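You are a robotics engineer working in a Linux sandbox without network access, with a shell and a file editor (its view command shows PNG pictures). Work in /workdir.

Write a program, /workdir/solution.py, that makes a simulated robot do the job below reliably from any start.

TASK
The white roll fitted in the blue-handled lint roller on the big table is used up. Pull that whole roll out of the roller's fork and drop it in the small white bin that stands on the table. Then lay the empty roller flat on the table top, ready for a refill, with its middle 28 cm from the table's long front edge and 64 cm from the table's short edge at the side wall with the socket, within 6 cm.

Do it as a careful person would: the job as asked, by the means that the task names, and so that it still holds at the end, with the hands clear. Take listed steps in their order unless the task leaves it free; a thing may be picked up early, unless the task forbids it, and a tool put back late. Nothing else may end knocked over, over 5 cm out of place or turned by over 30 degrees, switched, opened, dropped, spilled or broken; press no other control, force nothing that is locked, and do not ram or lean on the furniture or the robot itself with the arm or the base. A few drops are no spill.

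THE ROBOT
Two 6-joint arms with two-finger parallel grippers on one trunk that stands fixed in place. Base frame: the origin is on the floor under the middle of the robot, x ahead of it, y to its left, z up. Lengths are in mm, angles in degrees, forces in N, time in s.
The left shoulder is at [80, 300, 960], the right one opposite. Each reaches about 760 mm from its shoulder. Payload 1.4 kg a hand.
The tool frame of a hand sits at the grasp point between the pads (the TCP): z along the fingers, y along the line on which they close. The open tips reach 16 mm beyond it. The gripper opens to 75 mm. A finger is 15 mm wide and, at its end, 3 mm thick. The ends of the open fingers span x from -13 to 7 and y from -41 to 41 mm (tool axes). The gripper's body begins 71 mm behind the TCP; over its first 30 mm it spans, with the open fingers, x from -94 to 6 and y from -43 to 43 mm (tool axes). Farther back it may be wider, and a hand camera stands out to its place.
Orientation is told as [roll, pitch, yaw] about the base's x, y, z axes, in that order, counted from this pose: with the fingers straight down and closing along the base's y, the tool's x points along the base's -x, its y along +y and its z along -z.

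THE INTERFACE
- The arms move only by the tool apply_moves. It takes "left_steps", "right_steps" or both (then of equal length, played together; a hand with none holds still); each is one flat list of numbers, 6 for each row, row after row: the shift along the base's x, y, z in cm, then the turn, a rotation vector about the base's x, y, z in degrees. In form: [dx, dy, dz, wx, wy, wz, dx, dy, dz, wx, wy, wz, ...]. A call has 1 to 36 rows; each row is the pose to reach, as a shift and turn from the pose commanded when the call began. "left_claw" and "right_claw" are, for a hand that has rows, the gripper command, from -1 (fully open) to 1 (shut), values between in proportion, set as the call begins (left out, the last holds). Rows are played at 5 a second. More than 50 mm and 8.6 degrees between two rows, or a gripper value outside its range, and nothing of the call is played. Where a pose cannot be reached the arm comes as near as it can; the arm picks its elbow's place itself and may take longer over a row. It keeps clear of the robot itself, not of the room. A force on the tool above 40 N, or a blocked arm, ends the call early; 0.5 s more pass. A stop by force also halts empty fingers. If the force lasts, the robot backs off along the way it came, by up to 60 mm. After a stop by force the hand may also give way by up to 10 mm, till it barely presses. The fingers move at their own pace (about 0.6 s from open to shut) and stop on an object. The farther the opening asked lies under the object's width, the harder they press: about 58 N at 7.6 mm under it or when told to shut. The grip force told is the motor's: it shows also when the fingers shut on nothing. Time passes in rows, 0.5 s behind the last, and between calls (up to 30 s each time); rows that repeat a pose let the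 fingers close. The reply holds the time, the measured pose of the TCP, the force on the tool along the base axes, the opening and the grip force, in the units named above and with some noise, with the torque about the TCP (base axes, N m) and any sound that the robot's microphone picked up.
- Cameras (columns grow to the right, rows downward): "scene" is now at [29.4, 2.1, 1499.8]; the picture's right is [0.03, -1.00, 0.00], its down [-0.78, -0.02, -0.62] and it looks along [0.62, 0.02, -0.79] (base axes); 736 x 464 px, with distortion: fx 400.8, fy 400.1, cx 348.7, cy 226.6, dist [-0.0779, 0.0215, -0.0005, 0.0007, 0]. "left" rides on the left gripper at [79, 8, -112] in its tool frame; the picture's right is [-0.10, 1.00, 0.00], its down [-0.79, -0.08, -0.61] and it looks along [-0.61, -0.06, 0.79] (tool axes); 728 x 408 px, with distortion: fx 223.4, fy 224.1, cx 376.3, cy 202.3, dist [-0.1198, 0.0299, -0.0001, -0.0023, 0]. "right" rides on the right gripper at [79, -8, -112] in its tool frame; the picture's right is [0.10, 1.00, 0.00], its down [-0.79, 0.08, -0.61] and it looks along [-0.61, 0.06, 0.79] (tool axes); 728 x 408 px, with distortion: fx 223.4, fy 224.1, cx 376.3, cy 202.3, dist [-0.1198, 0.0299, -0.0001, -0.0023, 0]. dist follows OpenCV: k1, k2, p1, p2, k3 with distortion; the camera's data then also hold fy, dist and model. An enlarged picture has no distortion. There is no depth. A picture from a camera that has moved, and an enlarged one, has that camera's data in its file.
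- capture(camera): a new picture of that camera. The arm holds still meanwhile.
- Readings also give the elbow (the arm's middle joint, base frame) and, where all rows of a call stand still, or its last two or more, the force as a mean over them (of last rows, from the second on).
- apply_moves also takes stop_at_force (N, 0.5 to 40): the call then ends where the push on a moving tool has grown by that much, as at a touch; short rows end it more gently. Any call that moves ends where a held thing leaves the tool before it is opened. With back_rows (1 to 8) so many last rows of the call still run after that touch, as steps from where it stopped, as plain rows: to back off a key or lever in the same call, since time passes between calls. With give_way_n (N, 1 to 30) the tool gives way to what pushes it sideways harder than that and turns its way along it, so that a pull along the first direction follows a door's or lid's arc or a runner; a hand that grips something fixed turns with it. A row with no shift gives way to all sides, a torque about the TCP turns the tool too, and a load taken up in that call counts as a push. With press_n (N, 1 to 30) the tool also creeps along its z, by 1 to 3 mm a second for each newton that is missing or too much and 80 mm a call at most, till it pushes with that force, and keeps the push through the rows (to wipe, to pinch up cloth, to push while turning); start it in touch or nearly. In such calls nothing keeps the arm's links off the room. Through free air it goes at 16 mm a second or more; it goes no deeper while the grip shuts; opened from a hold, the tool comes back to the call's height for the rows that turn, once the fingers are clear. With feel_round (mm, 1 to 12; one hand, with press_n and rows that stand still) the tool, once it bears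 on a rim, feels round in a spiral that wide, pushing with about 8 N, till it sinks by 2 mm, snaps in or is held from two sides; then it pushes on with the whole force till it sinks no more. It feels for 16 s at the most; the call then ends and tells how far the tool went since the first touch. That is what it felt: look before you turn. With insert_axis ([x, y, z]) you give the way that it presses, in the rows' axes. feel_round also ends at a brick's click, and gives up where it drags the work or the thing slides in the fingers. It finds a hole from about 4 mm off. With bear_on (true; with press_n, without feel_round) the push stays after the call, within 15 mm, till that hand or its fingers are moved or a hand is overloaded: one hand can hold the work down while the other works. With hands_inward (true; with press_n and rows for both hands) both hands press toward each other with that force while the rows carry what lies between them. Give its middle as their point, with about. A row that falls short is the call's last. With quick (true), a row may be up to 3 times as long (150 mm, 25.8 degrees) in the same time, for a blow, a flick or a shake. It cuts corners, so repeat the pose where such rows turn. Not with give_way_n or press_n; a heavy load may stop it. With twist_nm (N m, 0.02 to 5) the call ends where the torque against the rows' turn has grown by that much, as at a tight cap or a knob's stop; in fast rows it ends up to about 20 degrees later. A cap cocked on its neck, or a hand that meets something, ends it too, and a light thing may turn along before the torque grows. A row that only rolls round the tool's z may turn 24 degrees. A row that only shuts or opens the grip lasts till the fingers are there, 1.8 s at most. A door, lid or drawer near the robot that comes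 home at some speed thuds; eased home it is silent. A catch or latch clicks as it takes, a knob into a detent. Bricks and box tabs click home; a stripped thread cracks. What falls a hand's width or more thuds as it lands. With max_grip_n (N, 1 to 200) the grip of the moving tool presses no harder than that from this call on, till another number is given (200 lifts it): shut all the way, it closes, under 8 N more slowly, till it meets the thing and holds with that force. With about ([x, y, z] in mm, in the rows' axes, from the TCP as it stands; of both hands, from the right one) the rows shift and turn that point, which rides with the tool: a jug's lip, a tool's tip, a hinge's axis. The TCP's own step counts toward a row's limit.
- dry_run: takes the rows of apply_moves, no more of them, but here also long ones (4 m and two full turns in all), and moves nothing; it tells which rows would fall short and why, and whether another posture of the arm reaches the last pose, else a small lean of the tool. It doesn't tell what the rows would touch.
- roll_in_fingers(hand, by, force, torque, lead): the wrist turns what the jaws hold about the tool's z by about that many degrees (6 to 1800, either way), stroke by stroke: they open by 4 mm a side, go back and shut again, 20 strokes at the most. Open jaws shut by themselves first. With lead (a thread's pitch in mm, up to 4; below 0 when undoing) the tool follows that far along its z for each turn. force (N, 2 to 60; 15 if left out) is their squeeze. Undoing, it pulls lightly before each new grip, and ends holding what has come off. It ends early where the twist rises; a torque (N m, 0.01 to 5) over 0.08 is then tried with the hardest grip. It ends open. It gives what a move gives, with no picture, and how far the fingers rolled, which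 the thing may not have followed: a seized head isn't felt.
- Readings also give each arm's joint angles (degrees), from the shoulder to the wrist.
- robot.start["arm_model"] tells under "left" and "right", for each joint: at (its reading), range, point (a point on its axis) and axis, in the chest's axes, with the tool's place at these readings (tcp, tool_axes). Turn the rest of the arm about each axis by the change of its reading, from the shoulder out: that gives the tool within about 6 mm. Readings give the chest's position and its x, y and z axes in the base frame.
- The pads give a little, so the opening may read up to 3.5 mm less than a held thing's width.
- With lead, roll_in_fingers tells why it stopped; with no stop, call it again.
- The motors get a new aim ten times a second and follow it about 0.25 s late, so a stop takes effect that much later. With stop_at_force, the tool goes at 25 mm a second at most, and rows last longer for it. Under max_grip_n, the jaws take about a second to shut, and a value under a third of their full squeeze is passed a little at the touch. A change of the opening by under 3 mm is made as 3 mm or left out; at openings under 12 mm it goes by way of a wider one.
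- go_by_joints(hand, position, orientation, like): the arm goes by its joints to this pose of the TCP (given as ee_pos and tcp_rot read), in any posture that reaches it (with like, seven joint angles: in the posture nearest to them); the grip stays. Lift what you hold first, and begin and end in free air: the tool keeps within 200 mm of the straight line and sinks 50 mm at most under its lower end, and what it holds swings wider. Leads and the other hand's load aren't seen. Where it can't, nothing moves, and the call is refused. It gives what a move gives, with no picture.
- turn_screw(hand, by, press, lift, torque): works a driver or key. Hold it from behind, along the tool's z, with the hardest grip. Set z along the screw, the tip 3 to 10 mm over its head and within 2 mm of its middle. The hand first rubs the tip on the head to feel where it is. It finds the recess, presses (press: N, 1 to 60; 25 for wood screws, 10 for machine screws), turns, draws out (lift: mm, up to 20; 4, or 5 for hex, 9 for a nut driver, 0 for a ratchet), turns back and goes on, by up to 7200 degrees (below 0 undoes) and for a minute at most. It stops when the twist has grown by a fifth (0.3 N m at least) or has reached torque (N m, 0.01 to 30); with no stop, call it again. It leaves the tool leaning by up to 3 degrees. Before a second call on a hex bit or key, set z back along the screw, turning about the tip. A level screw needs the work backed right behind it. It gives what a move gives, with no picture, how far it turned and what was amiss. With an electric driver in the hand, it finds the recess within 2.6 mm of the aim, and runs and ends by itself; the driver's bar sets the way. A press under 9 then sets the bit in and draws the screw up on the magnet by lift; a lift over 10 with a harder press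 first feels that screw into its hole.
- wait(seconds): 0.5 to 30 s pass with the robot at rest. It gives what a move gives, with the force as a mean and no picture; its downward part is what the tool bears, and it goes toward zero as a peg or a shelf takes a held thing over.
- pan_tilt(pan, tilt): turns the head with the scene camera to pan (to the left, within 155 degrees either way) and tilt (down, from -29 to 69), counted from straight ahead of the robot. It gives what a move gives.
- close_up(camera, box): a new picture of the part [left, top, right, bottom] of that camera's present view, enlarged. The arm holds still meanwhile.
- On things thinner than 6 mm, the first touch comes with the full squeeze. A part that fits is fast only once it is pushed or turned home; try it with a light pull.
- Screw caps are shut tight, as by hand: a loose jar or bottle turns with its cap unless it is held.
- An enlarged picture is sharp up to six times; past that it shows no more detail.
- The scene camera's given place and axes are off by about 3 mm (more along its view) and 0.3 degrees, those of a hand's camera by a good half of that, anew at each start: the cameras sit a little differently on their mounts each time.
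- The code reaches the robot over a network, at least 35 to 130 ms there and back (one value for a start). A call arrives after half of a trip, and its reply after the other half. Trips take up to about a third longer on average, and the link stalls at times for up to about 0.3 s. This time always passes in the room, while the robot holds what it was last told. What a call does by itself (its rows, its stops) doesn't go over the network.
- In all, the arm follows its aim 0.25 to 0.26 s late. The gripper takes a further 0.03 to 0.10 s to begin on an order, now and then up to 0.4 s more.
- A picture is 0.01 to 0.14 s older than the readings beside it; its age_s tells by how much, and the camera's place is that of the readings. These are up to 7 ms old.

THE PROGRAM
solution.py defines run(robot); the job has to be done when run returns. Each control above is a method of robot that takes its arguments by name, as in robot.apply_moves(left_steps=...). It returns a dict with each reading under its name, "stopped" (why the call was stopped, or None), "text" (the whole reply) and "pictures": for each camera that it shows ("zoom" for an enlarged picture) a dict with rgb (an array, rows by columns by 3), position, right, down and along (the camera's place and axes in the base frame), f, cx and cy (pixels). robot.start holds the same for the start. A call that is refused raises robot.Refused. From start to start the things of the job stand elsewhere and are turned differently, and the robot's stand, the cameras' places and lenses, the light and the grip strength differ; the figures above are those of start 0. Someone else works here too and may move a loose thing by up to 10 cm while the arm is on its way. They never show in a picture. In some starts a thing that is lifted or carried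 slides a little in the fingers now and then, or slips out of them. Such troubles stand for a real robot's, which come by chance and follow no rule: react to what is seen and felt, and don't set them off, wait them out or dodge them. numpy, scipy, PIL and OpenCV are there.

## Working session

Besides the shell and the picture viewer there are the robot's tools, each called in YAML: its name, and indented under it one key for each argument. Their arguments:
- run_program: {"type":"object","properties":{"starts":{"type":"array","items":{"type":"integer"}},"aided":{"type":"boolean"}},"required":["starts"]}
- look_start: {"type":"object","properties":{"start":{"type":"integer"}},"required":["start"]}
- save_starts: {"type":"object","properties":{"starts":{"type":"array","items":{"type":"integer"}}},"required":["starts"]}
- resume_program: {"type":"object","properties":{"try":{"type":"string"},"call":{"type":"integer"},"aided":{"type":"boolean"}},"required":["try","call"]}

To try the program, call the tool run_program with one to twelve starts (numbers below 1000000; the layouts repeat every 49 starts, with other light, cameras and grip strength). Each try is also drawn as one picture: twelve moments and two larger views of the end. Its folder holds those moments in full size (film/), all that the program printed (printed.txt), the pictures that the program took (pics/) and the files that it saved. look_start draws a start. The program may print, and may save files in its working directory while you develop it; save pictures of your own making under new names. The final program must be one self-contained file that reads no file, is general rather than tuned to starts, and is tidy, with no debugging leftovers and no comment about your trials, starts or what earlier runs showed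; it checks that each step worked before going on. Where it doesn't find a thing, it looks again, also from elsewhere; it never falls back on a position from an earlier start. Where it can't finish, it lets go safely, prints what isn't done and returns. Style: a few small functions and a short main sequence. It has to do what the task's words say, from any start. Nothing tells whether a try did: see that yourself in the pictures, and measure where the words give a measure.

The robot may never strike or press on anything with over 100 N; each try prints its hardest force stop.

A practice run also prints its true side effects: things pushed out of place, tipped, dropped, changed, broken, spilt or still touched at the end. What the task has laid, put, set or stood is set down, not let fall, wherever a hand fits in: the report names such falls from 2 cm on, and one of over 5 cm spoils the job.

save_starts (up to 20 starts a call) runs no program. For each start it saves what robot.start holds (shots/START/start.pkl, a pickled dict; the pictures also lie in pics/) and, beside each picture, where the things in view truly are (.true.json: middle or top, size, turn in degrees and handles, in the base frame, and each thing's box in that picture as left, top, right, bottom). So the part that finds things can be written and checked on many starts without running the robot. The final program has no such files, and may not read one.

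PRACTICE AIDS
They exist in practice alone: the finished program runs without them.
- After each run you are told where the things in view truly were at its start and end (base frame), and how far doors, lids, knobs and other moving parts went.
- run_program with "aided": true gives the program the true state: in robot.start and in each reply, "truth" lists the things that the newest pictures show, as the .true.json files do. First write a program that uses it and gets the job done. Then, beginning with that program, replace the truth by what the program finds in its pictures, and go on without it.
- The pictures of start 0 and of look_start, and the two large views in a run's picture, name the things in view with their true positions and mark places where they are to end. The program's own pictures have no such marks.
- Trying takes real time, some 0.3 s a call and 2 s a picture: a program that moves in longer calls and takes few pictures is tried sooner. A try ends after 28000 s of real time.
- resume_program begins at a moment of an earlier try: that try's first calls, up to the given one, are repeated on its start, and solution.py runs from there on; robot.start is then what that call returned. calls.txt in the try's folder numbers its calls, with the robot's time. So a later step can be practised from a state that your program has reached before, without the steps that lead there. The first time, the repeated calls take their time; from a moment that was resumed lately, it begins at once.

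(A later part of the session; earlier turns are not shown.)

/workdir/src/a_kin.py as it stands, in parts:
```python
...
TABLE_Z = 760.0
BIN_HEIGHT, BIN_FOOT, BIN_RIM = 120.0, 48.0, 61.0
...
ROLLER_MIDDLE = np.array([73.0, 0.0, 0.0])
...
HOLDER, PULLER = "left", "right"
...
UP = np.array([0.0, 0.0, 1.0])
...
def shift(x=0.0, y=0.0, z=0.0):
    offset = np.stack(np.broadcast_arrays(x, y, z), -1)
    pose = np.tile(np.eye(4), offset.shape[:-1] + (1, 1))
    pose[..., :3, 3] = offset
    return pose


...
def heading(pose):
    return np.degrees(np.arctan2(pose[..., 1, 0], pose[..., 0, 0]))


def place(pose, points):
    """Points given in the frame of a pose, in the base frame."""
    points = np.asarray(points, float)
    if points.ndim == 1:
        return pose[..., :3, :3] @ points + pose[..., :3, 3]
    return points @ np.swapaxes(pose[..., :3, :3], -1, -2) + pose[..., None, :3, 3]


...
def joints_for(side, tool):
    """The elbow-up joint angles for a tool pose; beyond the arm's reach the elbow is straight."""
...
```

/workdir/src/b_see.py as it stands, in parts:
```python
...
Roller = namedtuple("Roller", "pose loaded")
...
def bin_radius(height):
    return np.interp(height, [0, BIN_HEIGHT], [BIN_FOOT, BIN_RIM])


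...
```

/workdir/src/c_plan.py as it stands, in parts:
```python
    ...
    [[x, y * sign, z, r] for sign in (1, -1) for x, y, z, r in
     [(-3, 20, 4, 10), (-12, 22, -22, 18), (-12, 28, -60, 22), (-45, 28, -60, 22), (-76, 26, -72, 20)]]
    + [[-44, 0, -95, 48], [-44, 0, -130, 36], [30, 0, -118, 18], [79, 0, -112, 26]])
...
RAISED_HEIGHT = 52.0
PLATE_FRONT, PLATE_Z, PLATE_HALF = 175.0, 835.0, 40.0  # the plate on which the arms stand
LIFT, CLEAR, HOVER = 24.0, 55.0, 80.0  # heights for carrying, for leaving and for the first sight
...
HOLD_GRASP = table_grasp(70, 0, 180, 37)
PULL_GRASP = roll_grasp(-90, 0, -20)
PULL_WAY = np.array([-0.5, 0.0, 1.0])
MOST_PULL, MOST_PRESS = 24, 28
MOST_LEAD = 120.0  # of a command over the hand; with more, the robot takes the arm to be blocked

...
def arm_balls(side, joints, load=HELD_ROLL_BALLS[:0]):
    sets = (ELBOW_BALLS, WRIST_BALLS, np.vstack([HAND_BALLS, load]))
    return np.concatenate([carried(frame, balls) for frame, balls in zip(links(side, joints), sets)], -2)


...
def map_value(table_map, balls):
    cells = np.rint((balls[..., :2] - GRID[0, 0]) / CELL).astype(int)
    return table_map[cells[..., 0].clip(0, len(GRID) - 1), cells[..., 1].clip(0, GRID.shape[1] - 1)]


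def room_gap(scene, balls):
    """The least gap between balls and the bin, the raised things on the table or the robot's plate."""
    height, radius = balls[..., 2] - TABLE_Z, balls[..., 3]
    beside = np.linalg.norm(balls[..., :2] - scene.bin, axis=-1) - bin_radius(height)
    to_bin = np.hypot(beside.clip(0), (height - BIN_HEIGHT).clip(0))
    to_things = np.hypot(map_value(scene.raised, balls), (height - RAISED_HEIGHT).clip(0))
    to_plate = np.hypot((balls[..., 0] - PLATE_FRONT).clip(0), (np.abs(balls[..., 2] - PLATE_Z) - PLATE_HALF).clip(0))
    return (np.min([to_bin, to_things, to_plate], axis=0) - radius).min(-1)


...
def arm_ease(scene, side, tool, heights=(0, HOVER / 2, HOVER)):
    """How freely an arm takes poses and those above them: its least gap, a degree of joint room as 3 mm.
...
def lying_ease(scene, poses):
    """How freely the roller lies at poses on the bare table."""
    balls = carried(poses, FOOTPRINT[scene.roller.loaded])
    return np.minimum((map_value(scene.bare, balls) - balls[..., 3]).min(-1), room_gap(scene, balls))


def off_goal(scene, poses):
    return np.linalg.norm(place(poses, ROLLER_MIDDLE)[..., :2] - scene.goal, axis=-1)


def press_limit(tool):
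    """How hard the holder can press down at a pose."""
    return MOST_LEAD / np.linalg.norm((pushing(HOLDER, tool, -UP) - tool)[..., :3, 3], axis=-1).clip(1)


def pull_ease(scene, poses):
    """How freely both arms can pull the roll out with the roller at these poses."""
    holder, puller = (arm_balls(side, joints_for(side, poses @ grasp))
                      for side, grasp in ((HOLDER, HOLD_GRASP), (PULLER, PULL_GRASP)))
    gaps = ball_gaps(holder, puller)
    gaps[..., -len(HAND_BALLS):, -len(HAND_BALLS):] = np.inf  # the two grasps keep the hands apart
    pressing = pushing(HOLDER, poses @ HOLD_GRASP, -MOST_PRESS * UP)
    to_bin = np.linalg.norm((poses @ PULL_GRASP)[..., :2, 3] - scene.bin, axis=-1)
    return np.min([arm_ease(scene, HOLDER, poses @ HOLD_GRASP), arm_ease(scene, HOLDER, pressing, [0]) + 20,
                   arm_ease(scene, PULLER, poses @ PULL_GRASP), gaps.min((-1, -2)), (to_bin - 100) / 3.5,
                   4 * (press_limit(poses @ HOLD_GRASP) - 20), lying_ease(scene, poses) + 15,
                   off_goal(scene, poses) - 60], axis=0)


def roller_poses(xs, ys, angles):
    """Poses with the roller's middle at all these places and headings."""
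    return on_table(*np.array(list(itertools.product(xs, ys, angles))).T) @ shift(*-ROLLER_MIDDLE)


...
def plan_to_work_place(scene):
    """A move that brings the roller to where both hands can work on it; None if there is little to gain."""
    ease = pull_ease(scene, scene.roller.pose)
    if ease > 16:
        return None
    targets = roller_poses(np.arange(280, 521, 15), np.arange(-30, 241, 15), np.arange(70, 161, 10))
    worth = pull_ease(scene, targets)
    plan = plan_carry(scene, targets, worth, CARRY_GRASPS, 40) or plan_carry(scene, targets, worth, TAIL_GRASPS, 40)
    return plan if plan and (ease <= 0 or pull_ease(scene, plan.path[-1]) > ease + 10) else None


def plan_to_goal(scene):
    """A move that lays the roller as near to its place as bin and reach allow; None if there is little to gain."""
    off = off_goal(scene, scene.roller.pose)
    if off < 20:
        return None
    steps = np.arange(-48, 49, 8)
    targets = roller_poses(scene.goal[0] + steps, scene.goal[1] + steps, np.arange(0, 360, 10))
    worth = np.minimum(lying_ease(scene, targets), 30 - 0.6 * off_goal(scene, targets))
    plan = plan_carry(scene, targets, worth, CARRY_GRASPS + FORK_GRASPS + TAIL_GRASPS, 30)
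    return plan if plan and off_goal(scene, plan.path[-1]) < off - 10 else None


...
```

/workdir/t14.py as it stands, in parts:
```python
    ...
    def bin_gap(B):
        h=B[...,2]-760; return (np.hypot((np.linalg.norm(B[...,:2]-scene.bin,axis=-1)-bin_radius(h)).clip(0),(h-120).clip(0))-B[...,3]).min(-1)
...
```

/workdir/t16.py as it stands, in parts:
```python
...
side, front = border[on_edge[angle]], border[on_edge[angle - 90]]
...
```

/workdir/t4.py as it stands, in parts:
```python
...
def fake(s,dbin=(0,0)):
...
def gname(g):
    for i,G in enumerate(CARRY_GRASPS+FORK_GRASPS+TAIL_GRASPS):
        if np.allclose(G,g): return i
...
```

```bash
cd /workdir && cat src/b_see.py
```

```text
# ---------------------------------------------------------------- seeing

CELL, EDGE_BLUR = 2.0, 3.5
GRID = np.stack(np.meshgrid(np.arange(210.0, 1200.0, CELL), np.arange(-700.0, 500.0, CELL), indexing="ij"), -1)

# Middle line of the blue frame: x, y, half width. Its height falls from the axle to the tail.
YOKE = np.array([[11.5, 56.6, 4.3], [18.4, 55.7, 4.3], [25.4, 53.4, 4.3], [31.2, 49.3, 4.3],
                 [36.4, 43.6, 4.3], [39.6, 36.5, 4.3], [42.3, 28.5, 4.3], [43.6, 20.5, 4.3]])
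HANDLE = np.array([[x, 0, np.interp(x, [62, 92, 132], [8, 7.6, 9.3])] for x in range(64, 129, 8)])
TAIL = np.array([[148.4, -1, 4.7], [148.4, 1, 4.7]])  # the bridge behind the hanging hole
BARS = [YOKE, YOKE * [1, -1, 1], HANDLE, TAIL]
OUTLINE = np.vstack(BARS)
ALONG = np.vstack([np.gradient(bar[:, :2], axis=0) for bar in BARS])
AXLE_HEIGHT = {True: 18.7, False: 9.5}  # with and without the roll
TAIL_X, TAIL_HEIGHT = 148.0, 5.0
ROLL_RIMS = np.array([place(shift(0, y, ROLL_RADIUS) @ turn("y", a), ROLL_RADIUS * UP)
                      for y in (-ROLL_HALF, ROLL_HALF) for a in range(0, 360, 15)])
SIGHT_SPREAD = np.array([1, 1, 0.5, 0.25, 0.25, 0.25])  # of a thing's place and turn, for each mm of doubt

# The roller as balls: x, y, z, radius.
FRAME_BALLS = np.array([[x, y, 12, r] for x, y, r in [*OUTLINE[1::2], (140, 0, 10), (0, 55, 9), (0, -55, 9)]])
ROLL_BALLS = np.array([[0, y, ROLL_RADIUS, ROLL_RADIUS + 2] for y in (-40, -14, 14, 40)])
FOOTPRINT = {False: FRAME_BALLS, True: np.vstack([FRAME_BALLS, ROLL_BALLS])}

Roller = namedtuple("Roller", "pose loaded")
Scene = namedtuple("Scene", "roller bin goal bare raised binned loose_roll failed")


def bin_radius(height):
    return np.interp(height, [0, BIN_HEIGHT], [BIN_FOOT, BIN_RIM])


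def pixels(picture, points):
    """Where points appear in a picture; far outside it for those out of view."""
    ray = np.asarray(points, float) - picture["position"]
    depth = np.maximum(ray @ picture["along"], 1e-6)
    x, y = ray @ picture["right"] / depth, ray @ picture["down"] / depth
    k1, k2, p1, p2, k3 = picture.get("dist", np.zeros(5))
    rr = np.minimum(x * x + y * y, 6.0)
    gain = 1 + rr * (k1 + rr * (k2 + rr * k3))
    x, y = x * gain + 2 * p1 * x * y + p2 * (rr + 2 * x * x), y * gain + p1 * (rr + 2 * y * y) + 2 * p2 * x * y
    uv = np.stack([picture["cx"] + picture["f"] * x, picture["cy"] + picture.get("fy", picture["f"]) * y], -1)
    return np.clip(uv, -1e4, 1e4)


def colours(picture, uv):
    """Logarithmic colours at a 2-D array of pixels; NaN outside the picture."""
    image = np.log(cv2.GaussianBlur(picture["rgb"].astype(np.float32), (0, 0), 0.7) + 4)
    return cv2.remap(image, uv.astype(np.float32), None, cv2.INTER_LINEAR,
                     borderMode=cv2.BORDER_CONSTANT, borderValue=(np.nan,) * 3)


def blanked(picture, balls):
    """The picture without what these balls (x, y, z, radius) cover."""
    rgb = picture["rgb"].astype(np.float32)
    for ball, uv in zip(balls, pixels(picture, balls[:, :3])):
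        radius = picture["f"] * (ball[3] + 6) / max((ball[:3] - picture["position"]) @ picture["along"], 100)
        cv2.circle(rgb, (int(uv[0]), int(uv[1])), int(radius), (np.nan,) * 3, -1)
    return {**picture, "rgb": rgb}


def top_view(picture, height, grid=GRID):
    """The picture laid onto a level plane at this height over the table."""
    return colours(picture, pixels(picture, np.dstack([grid, np.full(grid.shape[:2], TABLE_Z + height)])))


def square(centre, reach, count):
    steps = np.linspace(-reach, reach, count)
    return np.stack(np.meshgrid(steps, steps), -1) + centre[:2]


def wood_colour(picture, centre, reach):
    """The table's colour, as the commonest one around a place."""
    view = top_view(picture, 0, square(centre, reach, 40)).reshape(-1, 3)
    view = view[~np.isnan(view[:, 0])]
    if len(view) < 100:
        raise Trouble("the table is out of view")
    view = view[view[:, 1] > np.percentile(view[:, 1], 30)]
    blueness = view[:, 2] - view[:, 1]
    return np.median(view[blueness <= np.percentile(blueness, 50)], axis=0)


def tints(view, wood):
    """Lightness, redness and blueness against the wood, which cancels light and colour cast."""
    red, green, blue = np.moveaxis(view - wood, -1, 0)
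    return green, red - green, blue - green


def is_wood(view, wood):
    light, red, blue = tints(cv2.GaussianBlur(view, (0, 0), 1.0), wood)
    return (light > -1.0) & (light < 0.35) & (np.abs(red) < 0.13) & (blue < 0.13) & (blue > -0.2)


def blue_share(view, wood):
    _, red, blue = tints(view, wood)
    return np.nan_to_num(np.clip(np.minimum(-red, blue) / 0.36, 0, 1.3))


def is_white(view, wood):
    light, red, blue = tints(view, wood)
    return (light > 0.5) & (np.abs(red) < 0.15) & (blue > 0.12)


def find_corner(picture, wood):
    """The table's front corner at the side wall: x runs along the front edge to it, y into the table."""
    view = top_view(picture, 0)
    labels, _ = ndimage.label(ndimage.binary_opening(is_wood(view, wood), iterations=2))
    areas = np.bincount(labels.ravel())
    top = (areas[labels] * CELL**2 > 4000) & (labels > 0)
    seen = ndimage.binary_erosion(~np.isnan(view[..., 0]), iterations=6)
    border = GRID[top & ~ndimage.binary_erosion(top) & seen]
    if len(border) < 300:
        return None
    reach = turn("z", np.arange(360))[:, :2, 0] @ border.T
    outmost = np.percentile(reach, 98, axis=1)
    on_edge = np.abs(reach - outmost[:, None] + 3) < 8
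    length = on_edge.sum(1)
    angle = np.argmax(np.roll(length, 90) * length * (np.roll(outmost, 90) < 0))
    side, front = border[on_edge[angle]], border[on_edge[angle - 90]]
    if min(len(side), len(front)) < 80:
        return None

    def off_edges(corner):
        axes = turn("z", corner[2])[:2, :2]
        return np.concatenate([(side - corner[:2]) @ axes[:, 0] + EDGE_BLUR,
                               (front - corner[:2]) @ axes[:, 1] - EDGE_BLUR])

    corner = least_squares(off_edges, [*side.mean(0), angle], loss="soft_l1").x
    beyond = side + 30 * turn("z", corner[2])[:2, 0]
    light, _, blue = tints(top_view(picture, 0, beyond[None]), wood)
    return on_table(*corner) if np.mean((light > -0.75) & (blue > 0.3)) > 0.6 else None


def find_bin(picture, wood, near=None):
    """The middle of the bin's foot, from the light ring of its rim; near a place, part of the ring will do."""
    light, red, blue = tints(top_view(picture, BIN_HEIGHT), wood)
    pale = (light > 0.2) & (np.abs(red) < 0.12) & (blue > 0.08) & (blue < 0.3)
    votes = np.zeros(light.shape)
    directions = turn("z", np.arange(0, 360, 10))[:, :2, 0]
    for direction in directions:
        rim, outside = (np.rint(-direction * r / CELL).astype(int) for r in (BIN_RIM - 3, BIN_RIM + 3))
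        step = np.nan_to_num(np.roll(light, rim, (0, 1)) - np.roll(light, outside, (0, 1)))
        votes += np.roll(pale, rim, (0, 1)) * np.clip(step / 0.3, 0, 1) / len(directions)
    votes = ndimage.gaussian_filter(votes, 1.0)
    if near is not None:
        votes *= np.where(np.linalg.norm(GRID - near, axis=-1) < 125, 1.35, 0)
    best = np.unravel_index(np.argmax(votes), votes.shape)
    return GRID[best] if votes[best] > 0.48 else None


def roll_in_bin(picture, bin_at):
    """Whether sharp outlines break the smooth shading of the bin's inside."""
    mouth = square(bin_at, 50, 101)
    edges = ndimage.gaussian_gradient_magnitude(top_view(picture, BIN_HEIGHT, mouth)[..., 1], 1.0)
    return bool(np.mean(edges[np.linalg.norm(mouth - bin_at, axis=-1) < 47] > 0.025) > 0.08)


def best_match(evidence, inside, outside, where=True):
    """Score and pose at which a pattern's inner points lie on the evidence and its outer ones off it."""
    size = int(np.linalg.norm(np.vstack([inside, outside]), axis=1).max() / CELL) + 2
    best = (-1.0, None)
    for angle in range(0, 360, 5):
        kernel = np.zeros((2 * size + 1,) * 2, np.float32)
        for points, sign in ((inside, 1), (outside, -1)):
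            cells = np.rint(points @ turn("z", angle)[:2, :2].T / CELL).astype(int) + size
            np.add.at(kernel, tuple(cells.T), sign / len(points))
        score = cv2.filter2D(evidence.astype(np.float32), -1, kernel, borderType=cv2.BORDER_CONSTANT) * where
        cell = np.unravel_index(np.argmax(score), score.shape)
        if score[cell] > best[0]:
            best = (score[cell], on_table(*GRID[cell], angle))
    return best


def spot_roller(picture, wood):
    """The roller's rough pose, or None."""
    across = ALONG[:, ::-1] * [1, -1] / np.linalg.norm(ALONG, axis=1, keepdims=True) * (OUTLINE[:, 2:] + 8)
    middle = OUTLINE[:, :2] - ROLLER_MIDDLE[:2]
    score, pose = best_match(blue_share(top_view(picture, 12), wood), middle,
                             np.vstack([middle + across, middle - across]))
    return pose @ shift(*-ROLLER_MIDDLE) if score > 0.4 else None


def frame_line(loaded):
    height = np.interp(OUTLINE[:, 0], [0, TAIL_X], [AXLE_HEIGHT[loaded], TAIL_HEIGHT])
    return np.column_stack([OUTLINE[:, :2], height])


def bar_middles(picture, wood, pose, loaded, reach):
    """Scan across the frame's bars: which points were found, their pixels and the scans' directions."""
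    line = frame_line(loaded)
    points = place(pose, line)
    uv = pixels(picture, points)
    tangent = pixels(picture, place(pose, line + 0.1 * np.pad(ALONG, ((0, 0), (0, 1))))) - uv
    normal = tangent[:, ::-1] * [1, -1] / (np.linalg.norm(tangent, axis=1, keepdims=True) + 1e-9)
    normal *= picture["f"] / np.maximum((points - picture["position"]) @ picture["along"], 30)[:, None]
    steps = np.arange(-reach - 14, reach + 14, 0.25)
    blue = blue_share(colours(picture, uv[:, None] + steps[:, None] * normal[:, None]), wood)
    blue = ndimage.gaussian_filter1d(blue, 2)
    blue = blue > np.maximum(0.45, 0.58 * blue.max(1, keepdims=True))
    found, offsets = [], []
    for i, row in enumerate(ndimage.binary_closing(blue, np.ones((1, 15), bool))):
        edges = steps[np.flatnonzero(np.diff(row, prepend=False, append=False)).clip(max=len(steps) - 1)]
        runs = [(a + b) / 2 for a, b in edges.reshape(-1, 2)
                if 0.7 < (b - a) / (2 * OUTLINE[i, 2]) < 1.6 and abs(a + b) / 2 < reach]
        if runs:
            found.append(i)
            offsets.append(min(runs, key=abs))
    return found, uv[found] + np.array(offsets)[:, None] * normal[found], normal[found]


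def fit_roller(picture, guess, loaded, spread, start=None):
    """Fit the frame to a picture; spread is how far each of the guess's six numbers may be off."""
    wood = wood_colour(picture, place(guess, ROLLER_MIDDLE), 110)
    change = np.zeros(6) if start is None else difference(guess, start)
    for reach in (9, 6, 3):
        found, seen, normal = bar_middles(picture, wood, moved(guess, change), loaded, reach)
        if len(found) < 7:
            return None

        def misfit(change):
            gap = pixels(picture, place(moved(guess, change), frame_line(loaded)[found])) - seen
            across = (gap * normal).sum(1) / (normal**2).sum(1)
            return np.concatenate([np.arcsinh(across / 0.6), change / spread])

        fit = least_squares(misfit, change)
        change = fit.x
    return moved(guess, change) if np.sum(np.abs(fit.fun[:len(found)]) < 1.4) >= 8 else None


def sight_roller(picture, guess, loaded, doubt):
    """The roller's pose as a hand's camera sees it, which takes in that arm's own errors; or None."""
    steps = np.linspace(-3, 3, 31) * doubt
    offsets = np.array(list(itertools.product(steps, steps, (-0.6 * doubt, 0, 0.6 * doubt))))
    tries = shift(*offsets.T) @ guess
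    view = colours(picture, pixels(picture, place(tries, frame_line(loaded))))
    score = blue_share(view, wood_colour(picture, place(guess, ROLLER_MIDDLE), 110)).clip(max=0.8).mean(1)
    start = tries[np.argmax(score - 0.01 * np.linalg.norm(offsets, axis=1) / doubt)]
    return fit_roller(picture, guess, loaded, doubt * SIGHT_SPREAD, start)


def holds_roll(picture, wood, pose):
    """Whether the white roll is in the fork."""
    core = np.array([[[x, y, ROLL_RADIUS + 8] for y in range(-40, 41, 8)] for x in (-4, 0, 4)])
    return bool(is_white(colours(picture, pixels(picture, place(pose, core))), wood).mean() > 0.55)


def find_roll(picture, wood, where):
    """The pose of a roll that lies loose on the table, its axis along y; or None."""
    inside = np.array(list(itertools.product((-9, 0, 9), range(-40, 41, 8))))
    outside = np.vstack([inside[inside[:, 0] != 0] * [3.6, 1], list(itertools.product(range(-12, 13, 6), (-68, 68)))])
    white = is_white(top_view(picture, 1.7 * ROLL_RADIUS), wood)
    score, pose = best_match(ndimage.gaussian_filter(white * 1.0, 3), inside, outside, where)
    return pose if score > 0.55 else None


def sight_roll(picture, guess, doubt):
    """The loose roll's pose as a hand's camera sees it, from its outline in light and shade; or None."""
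    uv = np.dstack(np.meshgrid(*map(np.arange, picture["rgb"].shape[1::-1])))
    light, red, blue = tints(colours(picture, uv), wood_colour(picture, guess[:3, 3], 110))
    paper = (blue > 0.15) & (light + 2 * blue > 0.35) & (red > -0.25)
    labels, _ = ndimage.label(ndimage.binary_opening(paper, iterations=3))
    expected = pixels(picture, place(guess, ROLL_RIMS * [1.5, 1, 1])).astype(np.int32)
    hits = labels[(cv2.fillConvexPoly(np.zeros(labels.shape), cv2.convexHull(expected), 1) > 0) & (labels > 0)]
    if not len(hits):
        return None
    directions = turn("z", np.arange(0, 360, 15))[:, 0, :2].T
    outline = (uv[labels == np.bincount(hits).argmax()] @ directions).max(0)

    def misfit(change):
        model = (pixels(picture, place(moved(guess, change), ROLL_RIMS)) @ directions).max(0)
        return np.concatenate([np.arcsinh((model - outline) / 2), change / (doubt * SIGHT_SPREAD)])

    fit = least_squares(misfit, np.zeros(6))
    return moved(guess, fit.x) if np.mean(np.abs(fit.fun[:-6]) < 1.4) > 0.6 else None


def distance_to(mask):
    return ndimage.distance_transform_edt(~mask) * CELL


def behind_bin(picture, bin_at):
    """The part of the table that the bin hides."""
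    eye = picture["position"] - [0, 0, TABLE_Z]
    hidden = np.zeros(GRID.shape[:2], bool)
    for height in np.linspace(0, BIN_HEIGHT, 9):
        scale = eye[2] / (eye[2] - height)
        hidden |= np.linalg.norm(GRID - eye[:2] - (bin_at - eye[:2]) * scale, axis=-1) < bin_radius(height) * scale + 8
    return hidden


def map_table(picture, wood, roller, bin_at):
    """Maps of the distance to the nearest spot that is not bare table, and to the nearest raised thing."""
    view = top_view(picture, 0)
    local = place(np.linalg.inv(roller.pose), np.dstack([GRID, np.full(GRID.shape[:2], TABLE_Z)]))
    known = np.linalg.norm(GRID - bin_at, axis=-1) < BIN_FOOT + 28
    for x, y, _, radius in FOOTPRINT[roller.loaded]:
        known |= np.hypot(local[..., 0] - x, local[..., 1] - y) < radius + 26
    hidden = behind_bin(picture, bin_at)
    covered = ndimage.binary_opening(~is_wood(view, wood) & ~known & ~hidden, iterations=2)
    light, red, _ = tints(view, wood)
    raised = ndimage.binary_opening((light > 0.3) & (red < 0.1) & covered, iterations=2)
    unseen = hidden & (distance_to(covered) < 40)
    return distance_to(covered | unseen), distance_to(raised)
```

```bash
cd /workdir && cat t14.py; echo ------; cat t4.py; echo -----; cat t10.py; echo ----; cat t21.py; echo ----; cat src/z_debug.py; cat lg.sh; ls runs | tail -20; ls runs/030_start0
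```

```text
src=open('t4.py').read().split("if __name__")[0]; exec(src)
def parts(scene,poses,PG,way=PULL_WAY,back=(-55,0,70)):
    holder, puller = (arm_balls(side, joints_for(side, poses @ grasp)) for side, grasp in ((HOLDER, HOLD_GRASP), (PULLER, PG)))
    gaps = ball_gaps(holder, puller); gaps[..., -len(HAND_BALLS):, -len(HAND_BALLS):] = np.inf
    pressing = pushing(HOLDER, poses @ HOLD_GRASP, -MOST_PRESS * UP)
    offs=[h*way for h in (0,20,40,60,80)]+[np.array(back)]
    J=[joints_for(PULLER,poses@shift(*o)@PG) for o in offs]
    far=scene._replace(bin=np.array([5000.,0]))
    def bin_gap(B):
        h=B[...,2]-760; return (np.hypot((np.linalg.norm(B[...,:2]-scene.bin,axis=-1)-bin_radius(h)).clip(0),(h-120).clip(0))-B[...,3]).min(-1)
    return dict(hold=arm_ease(scene, HOLDER, poses @ HOLD_GRASP), press=arm_ease(scene, HOLDER, pressing, [0]) + 20,
        joint=np.min([3*joint_room(j) for j in J],0), bin=np.min([bin_gap(arm_balls(PULLER,j)) for j in J],0)-BM, room=np.min([room_gap(far,arm_balls(PULLER,j)) for j in J],0),
        arms=gaps.min((-1,-2)), lim=4 * (press_limit(poses @ HOLD_GRASP) - 20), lie=lying_ease(scene, poses) + 15, goal=off_goal(scene, poses) - 60)
BM=20
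T=roller_poses(np.arange(250, 521, 15), np.arange(-30, 331, 15), np.arange(50, 141, 10))
for s in (29,42,33,21,20,43):
    sc=fake(s); print(s,'bin',sc.bin)
    for tilt,lean in ((0,-20),(15,-20),(25,-20)):
        p=parts(sc,T,roll_grasp(-90,tilt,lean)); e=np.min(list(p.values()),0); k=np.argmax(e)
        print('   tilt',tilt,'best %.0f'%e[k],place(T[k],ROLLER_MIDDLE)[:2],'%.0f'%heading(T[k]),' '.join('%s %.0f'%(n,v[k]) for n,v in p.items()))
sc=fake(29); P=on_table(303,163,100.9); print(' '.join('%s %.0f'%(n,v) for n,v in parts(sc,P,PULL_GRASP).items()))
------
import sys,time
from util import truth
exec(''.join(open(f'src/{n}.py').read() for n in ('a_kin','b_see','c_plan')))
np.set_printoptions(precision=0,suppress=True,linewidth=200)
def fake(s,dbin=(0,0)):
    th=truth(s); tc=np.array(th['clothes care table']['top'][:2]); d=np.array(th['blue roller drum']['centre']); h=np.array(th['blue lint roller']['centre'])-d
    R=on_table(d[0],d[1],np.degrees(np.arctan2(h[1],h[0]))); b=np.array(th['table bin']['centre'][:2])+dbin
    def poly(P):
        m=np.zeros(GRID.shape[:2],np.uint8); cv2.fillPoly(m,[np.rint((np.array(P,float)-[547,371]+tc-GRID[0,0])/CELL).astype(np.int32)[:,::-1].copy()],1); return m>0
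    raised=poly([[673,305],[620,266],[682,175],[745,215]])|poly([[851,322],[756,381],[726,336],[821,277]])
    cov=raised|poly([[6,684],[358,331],[430,400],[500,560],[774,558],[538,1016]])|poly([[690,0],[800,-110],[1130,200],[1000,330]])|((GRID-tc)@[.7071,.7071]<-485)
    eye=np.array([20,0,735.]); hidden=np.zeros_like(cov)
    for height in np.linspace(0,120,9):
        sc=eye[2]/(eye[2]-height); hidden|=np.linalg.norm(GRID-eye[:2]-(b-eye[:2])*sc,axis=-1)<bin_radius(height)*sc
    return Scene(Roller(R,True),b,tc+[-24,-271.5],distance_to(cov|(hidden&(distance_to(cov&~hidden)<40))),distance_to(raised),False,None,[])
def gname(g):
    for i,G in enumerate(CARRY_GRASPS+FORK_GRASPS+TAIL_GRASPS):
        if np.allclose(G,g): return i
def desc(sc,c):
    if c is None: return 'NONE'
    e,_=carry_path(sc,c.side,c.grasp,c.path[-1]); T=c.path[-1]
    return '%s g%d to %s %4.0f ease st %.0f way %.0f end %.0f lie %.0f'%(c.side[0],gname(c.grasp),place(T,ROLLER_MIDDLE)[:2],heading(T),arm_ease(sc,c.side,sc.roller.pose@c.grasp),e,arm_ease(sc,c.side,T@c.grasp),lying_ease(sc,T))
if __name__=='__main__':
  for s in (map(int,sys.argv[1:]) if len(sys.argv)>1 else range(49)):
    sc=fake(s); t0=time.time(); pe=pull_ease(sc,sc.roller.pose); out='%2d pe %4.0f '%(s,pe); W=sc.roller.pose
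    if pe<=16:
        c=plan_to_work_place(sc); out+=desc(sc,c)
        if c is None: print(out); continue
        W=c.path[-1]; out+=' pe %.0f d %.0f'%(pull_ease(sc,W),np.linalg.norm(W[:2,3]-sc.bin))
    t1=time.time()
    sc=sc._replace(roller=Roller(W,False)); c=plan_to_goal(sc); out+=' | '+desc(sc,c)
    if c: out+=' off %.0f'%np.linalg.norm(place(c.path[-1],ROLLER_MIDDLE)[:2]-sc.goal)
    d=plan_drop(sc,"right")[2]; q=joints_for('right',d)
    print(out,'| drop %.0f %.0f %.0f'%(np.degrees(np.arccos(-d[2,2])),joint_room(q),arm_ease(sc,'right',d,[0])),'%.1f %.1f'%(t1-t0,time.time()-t1))
-----
import sys
seed=int(sys.argv[1]); N=int(sys.argv[2]); sys.argv=sys.argv[:1]
src=open('t4.py').read().split("if __name__")[0]; exec(src)
rng=np.random.default_rng(seed)
def disturb(s,sc,what):
    for _ in range(200):
        a=rng.uniform(0,2*np.pi); d=rng.uniform(40,100)*np.array([np.cos(a),np.sin(a)])
        if what=='bin':
            n=fake(s,d)._replace(roller=sc.roller)
            if map_value(sc.bare,n.bin)<55 or lying_ease(n,n.roller.pose)<10: continue
        else:
            P=sc.roller.pose; m=place(P,ROLLER_MIDDLE)[:2]+d
            n=sc._replace(roller=Roller(on_table(*m,heading(P)+rng.uniform(-20,20))@shift(*-ROLLER_MIDDLE),sc.roller.loaded))
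            if lying_ease(n,n.roller.pose)<10: continue
        return n,d
    return sc,np.zeros(2)
bad=0
for k in range(N):
    s=int(rng.integers(49)); what=rng.choice(['bin','rol']); when=int(rng.choice([0,0,1,2]))
    sc=fake(s); d=None; n=0; why=''
    if when==0: sc,d=disturb(s,sc,what)
    for i in range(5):
        c=plan_to_work_place(sc)
        if c: sc=sc._replace(roller=Roller(c.path[-1],True)); n+=1
        if when==1 and d is None: sc,d=disturb(s,sc,what); continue
        if not c: break
    pe=pull_ease(sc,sc.roller.pose)
    if pe<=0: why='NOPULL'
    elif plan_drop(sc,'right') is None: why='NODROP'
    else:
        sc=sc._replace(roller=Roller(sc.roller.pose,False))
        if when==2: sc,d=disturb(s,sc,what)
        for i in range(3):
            c=plan_to_goal(sc)
            if not c: break
            sc=sc._replace(roller=Roller(c.path[-1],False)); n+=1
        if off_goal(sc,sc.roller.pose)>52: why='NOGOAL'
    if why:
        bad+=1; print(why,s,what,when,d,'rol',place(sc.roller.pose,ROLLER_MIDDLE)[:2],'%.0f'%heading(sc.roller.pose),'bin',sc.bin,'goal',sc.goal,'bin-goal %.0f pe %.0f'%(np.linalg.norm(sc.bin-sc.goal),pe),flush=True)
print('bad',bad,'of',N)
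----
exec(open('ov.py').read())
def tp(pos,rot): return shift(*pos)@turn('z',rot[2])@turn('y',rot[1])@turn('x',rot[0])@DOWN
for pos,rot in (([548,-7.7,815.7],[-3,-26.1,-63.9]),([548,-7.7,835],[-3,-26.1,-63.9]),([548.1,-6,781.1],[-2.4,-26.6,-64.1]),([562.3,-23,786.4],[4.6,-33,-63.9]),([511.3,108.7,826.9],[-6.3,2.9,-107.8]),([511.3,108.7,846.9],[-6.3,2.9,-107.8])):
    print(joints_for('left',tp(pos,rot)))
import pickle
st=pickle.load(open('shots/0/start.pkl','rb'))
for j in st['arm_model']['left']['joints']: print(j['range'],j['at'])
----


# ---- practice-only logging
import time as _time, traceback as _tb
np.set_printoptions(precision=1, suppress=True, linewidth=220)
_N = [0]
_LOG = open("log.txt", "w")
def _log(*a):
    print(*a, file=_LOG, flush=True)
def _pz(p):
    return None if p is None else np.concatenate([p[:3, 3], Rotation.from_matrix(p[:3, :3]).as_euler("xyz", degrees=True)])
def _fmt(v):
    if isinstance(v, Scene): return "Scene(rol %s loaded %s mid %s bin %s goal %s binned %s loose %s)" % (_pz(v.roller.pose)[[0, 1, 5]], v.roller.loaded, place(v.roller.pose, ROLLER_MIDDLE)[:2], v.bin, v.goal, v.binned, _pz(v.loose_roll))
    if isinstance(v, Carry): return "Carry(%s grasp %s to mid %s hd %.0f n %d)" % (v.side, _pz(v.grasp), place(v.path[-1], ROLLER_MIDDLE)[:2], heading(v.path[-1]), len(v.path))
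    if isinstance(v, np.ndarray) and v.shape == (4, 4): return str(_pz(v))
    if isinstance(v, (float, np.floating)): return "%.1f" % v
    if isinstance(v, tuple): return "(" + ", ".join(_fmt(x) for x in v) + ")"
    return str(v)[:200]
def _wrap(name, enter=False):
    if name not in globals(): return
    f = globals()[name]
    def g(*a, **k):
        if enter: _log(">>", name, [x for x in a if isinstance(x, str)])
        t = _time.process_time()
        try:
            r = f(*a, **k)
        except Exception as e:
            _log("!!", name, repr(e)); raise
        _log("<<", name, _fmt(r), "%.1fs" % (_time.process_time() - t))
        return r
    globals()[name] = g
for _n in "look approach carry pull_roll bin_roll let_go fetch_roll".split(): _wrap(_n, True)
for _n in "touch_down sight_roller find_corner find_bin spot_roller holds_roll plan_to_work_place plan_to_goal plan_drop find_roll roll_in_bin sight_roll plan_fetch".split(): _wrap(_n)
class _Spy:
    def __init__(s, robot): s.r = robot; s.start = robot.start; s.Refused = robot.Refused; s.rig = None
    def __getattr__(s, name):
        f = getattr(s.r, name)
        def g(**k):
            _N[0] += 1
            r = f(**k)
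            extra = [l for l in r["text"].split("\n") if not l.startswith(("left_", "right_", "chest", "head", "time", "left j", "right j", "stops so")) and l.strip()]
            if name == "apply_moves":
                for side in ("left", "right"):
                    if side + "_steps" in k:
                        st = np.array(k[side + "_steps"]).reshape(-1, 6)
                        _log("  #%d %.1f" % (_N[0], r["time"]), side[0], len(st), st[-1] * [10, 10, 10, 1, 1, 1], "->", np.array(r[side + "_ee_pos"]), np.array(r[side + "_tcp_rot"]), "F", np.array(r[side + "_contact_force"]), "gap", r[side + "_finger_gap"], r["stopped"] or "", extra or "")
            else:
                _log("  #%d %.1f" % (_N[0], r.get("time", -1)), name, k)
                tt = [(t["name"].split()[-1], t.get("centre"), t.get("yaw"), t.get("tilt")) for t in r.get("truth", []) if t["name"] in ("blue lint roller", "table bin") or "fitted" in t["name"]]
                if tt: _log("      T", *tt)
            return r
        return g
_run = run
def run(robot):
    try:
        _run(_Spy(robot))
    except Exception:
        _log(_tb.format_exc()); print(_tb.format_exc()[-400:])
#!/bin/bash
# brief log of a run: lg.sh NNN START [width]
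f=/workdir/runs/$1_start$2/log.txt
grep -E "^(<<|!!|>> (carry|pull|bin|fetch|withdraw))|heard|stopped|short|Trace|Error" $f | grep -vE "let_go|spot_roller|holds_roll|find_corner|<< (approach|carry|pull_roll|bin_roll)|plan_drop|find_bin|sight_roller \[|touch_down|roll_in_bin" | sed -E 's/ [0-9.]*s$//; s/^(  #[0-9]+ [0-9.]+ [lr]).* gap/\1 gap/' | cut -c1-${3:-150}
027_start241
027_start242
027_start243
027_start244
028_start1000
028_start1001
028_start1004
028_start1009
028_start1010
028_start1013
028_start1015
028_start1017
028_start1022
028_start1023
028_start984
028_start990
029_start1009
029_start1022
029_start984
030_start0
calls.txt
film
film.png
front.png
pics
printed.txt
side.png
solution.py
```

View /workdir/runs/030_start0/front.png

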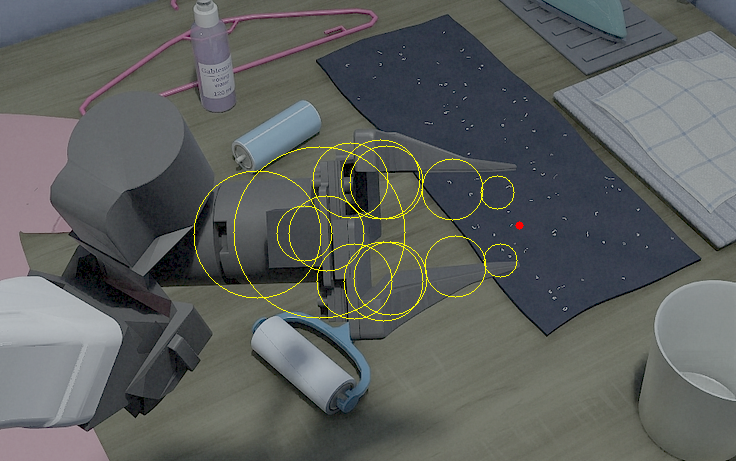

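```bash
cd /workdir && tail -40 runs/030_start0/solution.py; cat runs/030_start0/printed.txt; ls runs/030_start0/pics
```

```text
        try:
            withdraw(rig, scene)
            scene = look(rig, scene)
            if not (steps_left and take_next_step(rig, scene)):
                break
        except (Trouble, robot.Refused) as trouble:
            print("Step broken off:", trouble)
            rig.failed += rig.grasps
        rig.grasps = []
    report(scene)


def run(robot):
    rig = Rig(robot)
    park(rig, None, "right")
    rig.state = robot.pan_tilt(pan=15, tilt=48)
    pic = rig.picture("scene")
    rig.open_to("left", 53)
    for name, axis in (("side", 1), ("front", 0)):
        best = None
        for p in itertools.product((350, 420, 490), (50, 150, 250), (950, 1030, 1100)):
            v = np.array(p) - pic["position"]; v /= np.linalg.norm(v)
            for sign, a in itertools.product((1, -1), range(0, 360, 10)):
                u = np.cross(v, UP); u /= np.linalg.norm(u); w = np.cross(v, u)
                z = np.cos(np.radians(a)) * u + np.sin(np.radians(a)) * w
                T = shift(*p)
                T[:3, :3] = np.array([np.cross(sign * v, z), sign * v, z] if axis else [sign * v, np.cross(z, sign * v), z]).T
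                room = joint_room(joints_for("left", T))
                if best is None or room > best[0]: best = (room, T)
        travel(rig, None, "left", joints_for("left", best[1]))
        rig.reach("left", best[1], 3)
        z = rig.close_up(pic, place(best[1], (-20, 0, -70)), 130)
        im = (255 * (z["rgb"] / 255.0) ** 0.5).astype(np.uint8)[..., ::-1].copy()
        ov = im.copy(); T = rig.pose("left")
        B = carried(T, HAND_BALLS)
        for b, uv in zip(B, pixels(z, B[:, :3])):
            cv2.circle(ov, (int(uv[0]), int(uv[1])), int(z["f"] * b[3] / ((b[:3] - z["position"]) @ z["along"])), (0, 255, 255), 1)
        cv2.circle(ov, tuple(int(c) for c in pixels(z, place(T, (0, 0, 16)))), 4, (0, 0, 255), -1)
        cv2.imwrite(name + ".png", ov)
        print(name, round(float(best[0])))
side 23
front 26
000_left.json
000_left.png
000_right.json
000_right.png
000_scene.json
000_scene.png
003_scene.json
003_scene.png
009_zoom.json
009_zoom.png
012_zoom.json
012_zoom.png
```

```bash
cd /workdir && cp -r src backup/src_a && python3 - <<'E'
import re
p='src/c_plan.py'; s=open(p).read()
s=s.replace('''[(-3, 20, 4, 10), (-12, 22, -22, 18), (-12, 28, -60, 22), (-45, 28, -60, 22), (-76, 26, -72, 20)]]''',
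'''[(-3, 20, 4, 10), (-12, 22, -22, 18), (-12, 31, -62, 22), (-45, 31, -62, 22), (-76, 28, -72, 20)]]''')
s=s.replace('''def room_gap(scene, balls):
    """The least gap between balls and the bin, the raised things on the table or the robot's plate."""
    height, radius = balls[..., 2] - TABLE_Z, balls[..., 3]
    beside = np.linalg.norm(balls[..., :2] - scene.bin, axis=-1) - bin_radius(height)
    to_bin = np.hypot(beside.clip(0), (height - BIN_HEIGHT).clip(0))
    to_things = np.hypot(map_value(scene.raised, balls), (height - RAISED_HEIGHT).clip(0))
    to_plate = np.hypot((balls[..., 0] - PLATE_FRONT).clip(0), (np.abs(balls[..., 2] - PLATE_Z) - PLATE_HALF).clip(0))
    return (np.min([to_bin, to_things, to_plate], axis=0) - radius).min(-1)
''','''def bin_gap(scene, balls):
    height = balls[..., 2] - TABLE_Z
    beside = np.linalg.norm(balls[..., :2] - scene.bin, axis=-1) - bin_radius(height)
    return (np.hypot(beside.clip(0), (height - BIN_HEIGHT).clip(0)) - balls[..., 3]).min(-1)


def room_gap(scene, balls):
    """The least gap between balls and the bin, the raised things on the table or the robot's plate."""
    to_things = np.hypot(map_value(scene.raised, balls), (balls[..., 2] - TABLE_Z - RAISED_HEIGHT).clip(0))
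    to_plate = np.hypot((balls[..., 0] - PLATE_FRONT).clip(0), (np.abs(balls[..., 2] - PLATE_Z) - PLATE_HALF).clip(0))
    return np.minimum((np.minimum(to_things, to_plate) - balls[..., 3]).min(-1), bin_gap(scene, balls))
''')
s=s.replace('''    to_bin = np.linalg.norm((poses @ PULL_GRASP)[..., :2, 3] - scene.bin, axis=-1)
    return np.min([arm_ease(scene, HOLDER, poses @ HOLD_GRASP), arm_ease(scene, HOLDER, pressing, [0]) + 20,
                   arm_ease(scene, PULLER, poses @ PULL_GRASP), gaps.min((-1, -2)), (to_bin - 100) / 3.5,
                   4 * (press_limit(poses @ HOLD_GRASP) - 20), lying_ease(scene, poses) + 15,
                   off_goal(scene, poses) - 60], axis=0)
''','''    slant = np.array([poses @ shift(*height * PULL_WAY) @ PULL_GRASP for height in np.linspace(0, HOVER, 4)])
    to_bin = bin_gap(scene, arm_balls(PULLER, joints_for(PULLER, slant))) - PULL_MARGIN
    return np.min([arm_ease(scene, HOLDER, poses @ HOLD_GRASP), arm_ease(scene, HOLDER, pressing, [0]) + 20,
                   *arm_ease(scene, PULLER, slant, [0]), *to_bin, gaps.min((-1, -2)),
                   4 * (press_limit(poses @ HOLD_GRASP) - 20), lying_ease(scene, poses) + 15,
                   off_goal(scene, poses) - 60], axis=0)
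''')
s=s.replace('''MOST_PULL, MOST_PRESS = 24, 28
''','''PULL_MARGIN = 20.0  # to the bin, for the jerk with which the roll comes out
MOST_PULL, MOST_PRESS = 24, 28
''')
s=s.replace("roller_poses(np.arange(280, 521, 15), np.arange(-30, 241, 15), np.arange(70, 161, 10))","roller_poses(np.arange(265, 521, 15), np.arange(-30, 331, 15), np.arange(60, 161, 10))")
s=s.replace("    if off < 20:\n","    if off < 35:\n")
open(p,'w').write(s)
E
cat > t22.py <<'E'
src=open('t4.py').read().split("if __name__")[0]; exec(src)
def bg(sc,side,T): return bin_gap(sc,arm_balls(side,joints_for(side,T))).min()
def col(sc,side,P,g,way=UP): return bg(sc,side,np.array([P@shift(*h*way)@g for h in (0,20,40,60,80)]))
for s in (map(int,sys.argv[1:]) if len(sys.argv)>1 else range(49)):
    sc=fake(s); t0=time.time(); out='%2d'%s; W=sc.roller.pose
    c=plan_to_work_place(sc); t1=time.time()
    if c:
        W=c.path[-1]; out+=' c1 %s g%d app %3.0f way %3.0f end %3.0f'%(c.side[0],gname(c.grasp),col(sc,c.side,c.path[0],c.grasp),bg(sc,c.side,shift(z=LIFT)@c.path@c.grasp),col(sc,c.side,W,c.grasp))
    else: out+=' '*32
    out+=' | %s %3.0f pe %3.0f hold %3.0f pull %3.0f'%(place(W,ROLLER_MIDDLE)[:2],heading(W),pull_ease(sc,W),col(sc,'left',W,HOLD_GRASP),col(sc,'right',W,PULL_GRASP,PULL_WAY))
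    sc=sc._replace(roller=Roller(W,False)); c=plan_to_goal(sc)
    if c: out+=' | c2 %s g%d app %3.0f way %3.0f end %3.0f lie %3.0f off %2.0f'%(c.side[0],gname(c.grasp),col(sc,c.side,c.path[0],c.grasp),bg(sc,c.side,shift(z=LIFT)@c.path@c.grasp),col(sc,c.side,c.path[-1],c.grasp),lying_ease(sc,c.path[-1]),off_goal(sc,c.path[-1]))
    else: out+=' NONE'
    print(out,'%.1fs'%(t1-t0),flush=True)
E
(python3 t22.py $(seq 0 24) > /tmp/a.txt &  python3 t22.py $(seq 25 48) > /tmp/b.txt; wait); cat /tmp/a.txt /tmp/b.txt
```

```text
 0 c1 l g3 app 199 way 156 end 152 | [445. 165.]  70 pe  42 hold 222 pull  84 | c2 l g0 app 154 way  96 end  95 lie  97 off  0 0.5s
 1 c1 l g0 app  95 way  99 end 143 | [310. 240.] 100 pe  41 hold 225 pull  73 | c2 l g0 app 143 way  33 end  33 lie  65 off  0 0.4s
 2 c1 l g0 app  87 way  88 end 152 | [475. 165.]  70 pe  42 hold 214 pull  64 | c2 l g1 app 199 way 101 end 100 lie  69 off  0 0.5s
 3 c1 l g2 app 191 way 199 end 204 | [370. 120.]  60 pe  42 hold 217 pull 136 | c2 l g0 app 152 way  75 end  65 lie  78 off  0 0.5s
 4 c1 l g1 app 171 way 173 end 257 | [430. 135.]  90 pe  41 hold 273 pull 117 | c2 r g12 app 165 way  48 end  46 lie  76 off  0 0.5s
 5 c1 l g0 app 181 way 181 end 171 | [370.  90.]  60 pe  45 hold 228 pull 167 | c2 r g3 app 226 way  53 end  52 lie  37 off  0 0.5s
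 6 c1 l g3 app 165 way 171 end 163 | [445. 150.]  70 pe  52 hold 237 pull 104 | c2 l g4 app 139 way  85 end  86 lie  93 off  0 0.5s
 7                                 | [404.  78.]  97 pe  22 hold 274 pull 119 | c2 r g3 app 166 way  90 end  88 lie  96 off  0 0.0s
 8 c1 l g0 app 268 way 275 end 271 | [370. 105.]  60 pe  45 hold 333 pull 260 | c2 r g3 app 331 way 138 end 136 lie  96 off  0 0.5s
 9 c1 l g0 app 159 way 158 end 148 | [430. 150.]  90 pe  41 hold 228 pull  76 | c2 l g0 app 148 way 107 end 107 lie  97 off  0 0.4s
10 c1 l g0 app  97 way 111 end 160 | [355.  90.]  90 pe  40 hold 254 pull 101 | c2 l g0 app 160 way 133 end 125 lie 101 off  0 0.9s
11 c1 l g0 app 232 way 204 end 196 | [385. 165.] 100 pe  40 hold 291 pull 135 | c2 l g1 app 276 way 121 end 120 lie  94 off  0 0.4s
12 c1 l g2 app 147 way 158 end 277 | [385.  90.]  60 pe  55 hold 293 pull 187 | c2 l g1 app 284 way 196 end 195 lie 106 off  0 0.5s
13                                 | [361.  33.]  62 pe  39 hold 165 pull  69 | c2 r g3 app 141 way  40 end  38 lie  67 off  0 0.0s
14 c1 l g0 app 154 way 157 end 147 | [325. 165.] 100 pe  53 hold 241 pull  89 | c2 l g0 app 147 way  42 end  42 lie  59 off  0 0.5s
15 c1 l g3 app 216 way 216 end 267 | [460. 150.]  70 pe  50 hold 351 pull 199 | c2 r g4 app 261 way  83 end  79 lie 106 off  0 0.6s
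16 c1 l g0 app 143 way 154 end 180 | [340. 165.] 110 pe  40 hold 281 pull 127 | c2 l g1 app 265 way  85 end  83 lie  53 off  0 0.5s
17 c1 l g2 app 120 way 132 end 248 | [370. 150.]  70 pe  57 hold 268 pull 187 | c2 l g1 app 252 way 108 end 106 lie  75 off  0 0.4s
18 c1 l g2 app 210 way 218 end 237 | [355. 165.]  70 pe  43 hold 270 pull 139 | c2 l g1 app 258 way 103 end 101 lie  83 off  0 0.5s
19 c1 l g3 app 118 way 119 end 143 | [475. 165.]  70 pe  42 hold 225 pull  78 | c2 l g1 app 211 way 108 end 106 lie  76 off  0 0.4s
20 c1 l g0 app  35 way  40 end  76 | [385. 150.]  70 pe  41 hold 131 pull  61 | c2 l g8 app 127 way  18 end  18 lie  21 off 23 0.5s
21 c1 l g0 app  42 way  51 end 113 | [310. 195.] 100 pe  42 hold 196 pull  62 | c2 l g5 app  48 way  33 end  24 lie   8 off 36 0.4s
22 c1 l g3 app  97 way  99 end 135 | [400. 180.]  70 pe  40 hold 208 pull  67 | c2 l g1 app 195 way  85 end  83 lie  53 off  0 0.4s
23 c1 l g2 app  86 way  88 end 127 | [370.  90.]  60 pe  44 hold 134 pull  64 | c2 l g4 app  62 way  39 end  44 lie  32 off  0 0.5s
24 c1 l g1 app 183 way 183 end 238 | [400.  75.]  80 pe  41 hold 251 pull 105 | c2 r g11 app  79 way  55 end  56 lie  93 off  0 0.5s
25 c1 l g0 app 109 way 122 end 171 | [400.  75.]  80 pe  41 hold 257 pull 117 | c2 l g1 app 244 way 195 end 195 lie  94 off  0 0.6s
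26 c1 l g1 app  86 way 102 end 236 | [430. 135.]  90 pe  41 hold 251 pull  96 | c2 l g1 app 236 way 142 end 141 lie  94 off  0 0.5s
27 c1 l g3 app  99 way 100 end 146 | [430.  90.]  60 pe  47 hold 216 pull  84 | c2 l g1 app 204 way 149 end 148 lie 106 off  0 0.5s
28 c1 l g0 app  95 way  99 end 181 | [475. 165.]  70 pe  42 hold 243 pull  90 | c2 l g1 app 229 way 131 end 130 lie  94 off  0 0.5s
29 c1 l g0 app  84 way  84 end 115 | [295. 285.]  90 pe  18 hold 185 pull  40 | c2 l g9 app  99 way  41 end  39 lie  29 off  0 0.4s
30 c1 r g0 app 147 way 148 end 307 | [355. 105.] 120 pe  15 hold 375 pull 220 | c2 r g3 app 255 way 143 end 141 lie  96 off  0 0.4s
31                                 | [461. 169.]  81 pe  20 hold 216 pull  65 | c2 l g12 app 108 way  78 end  75 lie  31 off  0 0.0s
32 c1 l g2 app 119 way 128 end 242 | [385. 165.]  70 pe  50 hold 277 pull 144 | c2 l g1 app 265 way 112 end 111 lie  92 off  0 0.4s
33 c1 l g0 app  54 way  73 end 118 | [310. 210.] 100 pe  36 hold 206 pull  58 | c2 l g9 app 121 way  37 end  35 lie  21 off 18 0.5s
34 c1 l g2 app 181 way 190 end 266 | [355. 165.]  70 pe  43 hold 293 pull 170 | c2 l g1 app 283 way 113 end 111 lie  91 off  0 0.5s
35 c1 l g3 app 104 way 101 end 114 | [370. 180.]  70 pe  43 hold 185 pull  63 | c2 l g1 app 174 way  49 end  46 lie  33 off  0 0.5s
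36                                 | [408.  88.]  97 pe  24 hold 302 pull 145 | c2 r g3 app 204 way 120 end 118 lie  96 off  0 0.0s
37 c1 l g4 app 194 way 194 end 202 | [490. 150.]  70 pe  41 hold 300 pull 146 | c2 l g4 app 202 way 126 end 124 lie 101 off  0 0.5s
38 c1 l g1 app 172 way 182 end 333 | [430. 150.]  90 pe  41 hold 348 pull 190 | c2 r g12 app 249 way  50 end  48 lie 106 off  0 0.4s
39 c1 l g0 app 205 way 213 end 219 | [370. 120.]  60 pe  42 hold 287 pull 202 | c2 l g1 app 274 way 165 end 164 lie  94 off  0 0.5s
40 c1 l g1 app 167 way 168 end 265 | [400.  75.]  80 pe  41 hold 276 pull 148 | c2 r g3 app 222 way 113 end 111 lie  96 off  0 0.6s
41 c1 l g2 app  60 way  71 end 164 | [340. 210.]  80 pe  40 hold 206 pull  67 | c2 l g5 app  61 way  52 end  71 lie  40 off  0 0.5s
42 c1 l g0 app  65 way  66 end 119 | [295. 240.] 100 pe  25 hold 202 pull  52 | c2 l g9 app 126 way  66 end  65 lie  33 off  0 0.5s
43 c1 l g0 app  44 way  60 end  93 | [325. 105.]  90 pe  42 hold 155 pull  60 | c2 l g9 app  68 way  27 end  25 lie  10 off 33 0.5s
44                                 | [385. 118.]  58 pe  35 hold 138 pull  76 | c2 l g1 app 131 way  67 end  69 lie  49 off  0 0.0s
45 c1 l g0 app 212 way 220 end 279 | [340. 165.] 110 pe  40 hold 384 pull 229 | c2 l g1 app 369 way 180 end 179 lie  94 off  0 0.6s
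46 c1 l g2 app  58 way  69 end 181 | [370. 120.]  60 pe  42 hold 188 pull 104 | c2 l g4 app 108 way  34 end  29 lie  28 off  0 0.5s
47 c1 l g0 app 184 way 140 end 128 | [340. 210.] 100 pe  43 hold 214 pull  63 | c2 l g1 app 198 way  68 end  65 lie  35 off  0 0.5s
48 c1 l g0 app 245 way 225 end 217 | [460. 150.]  80 pe  43 hold 295 pull 140 | c2 r g4 app 196 way  51 end  47 lie  75 off  0 0.4s
```

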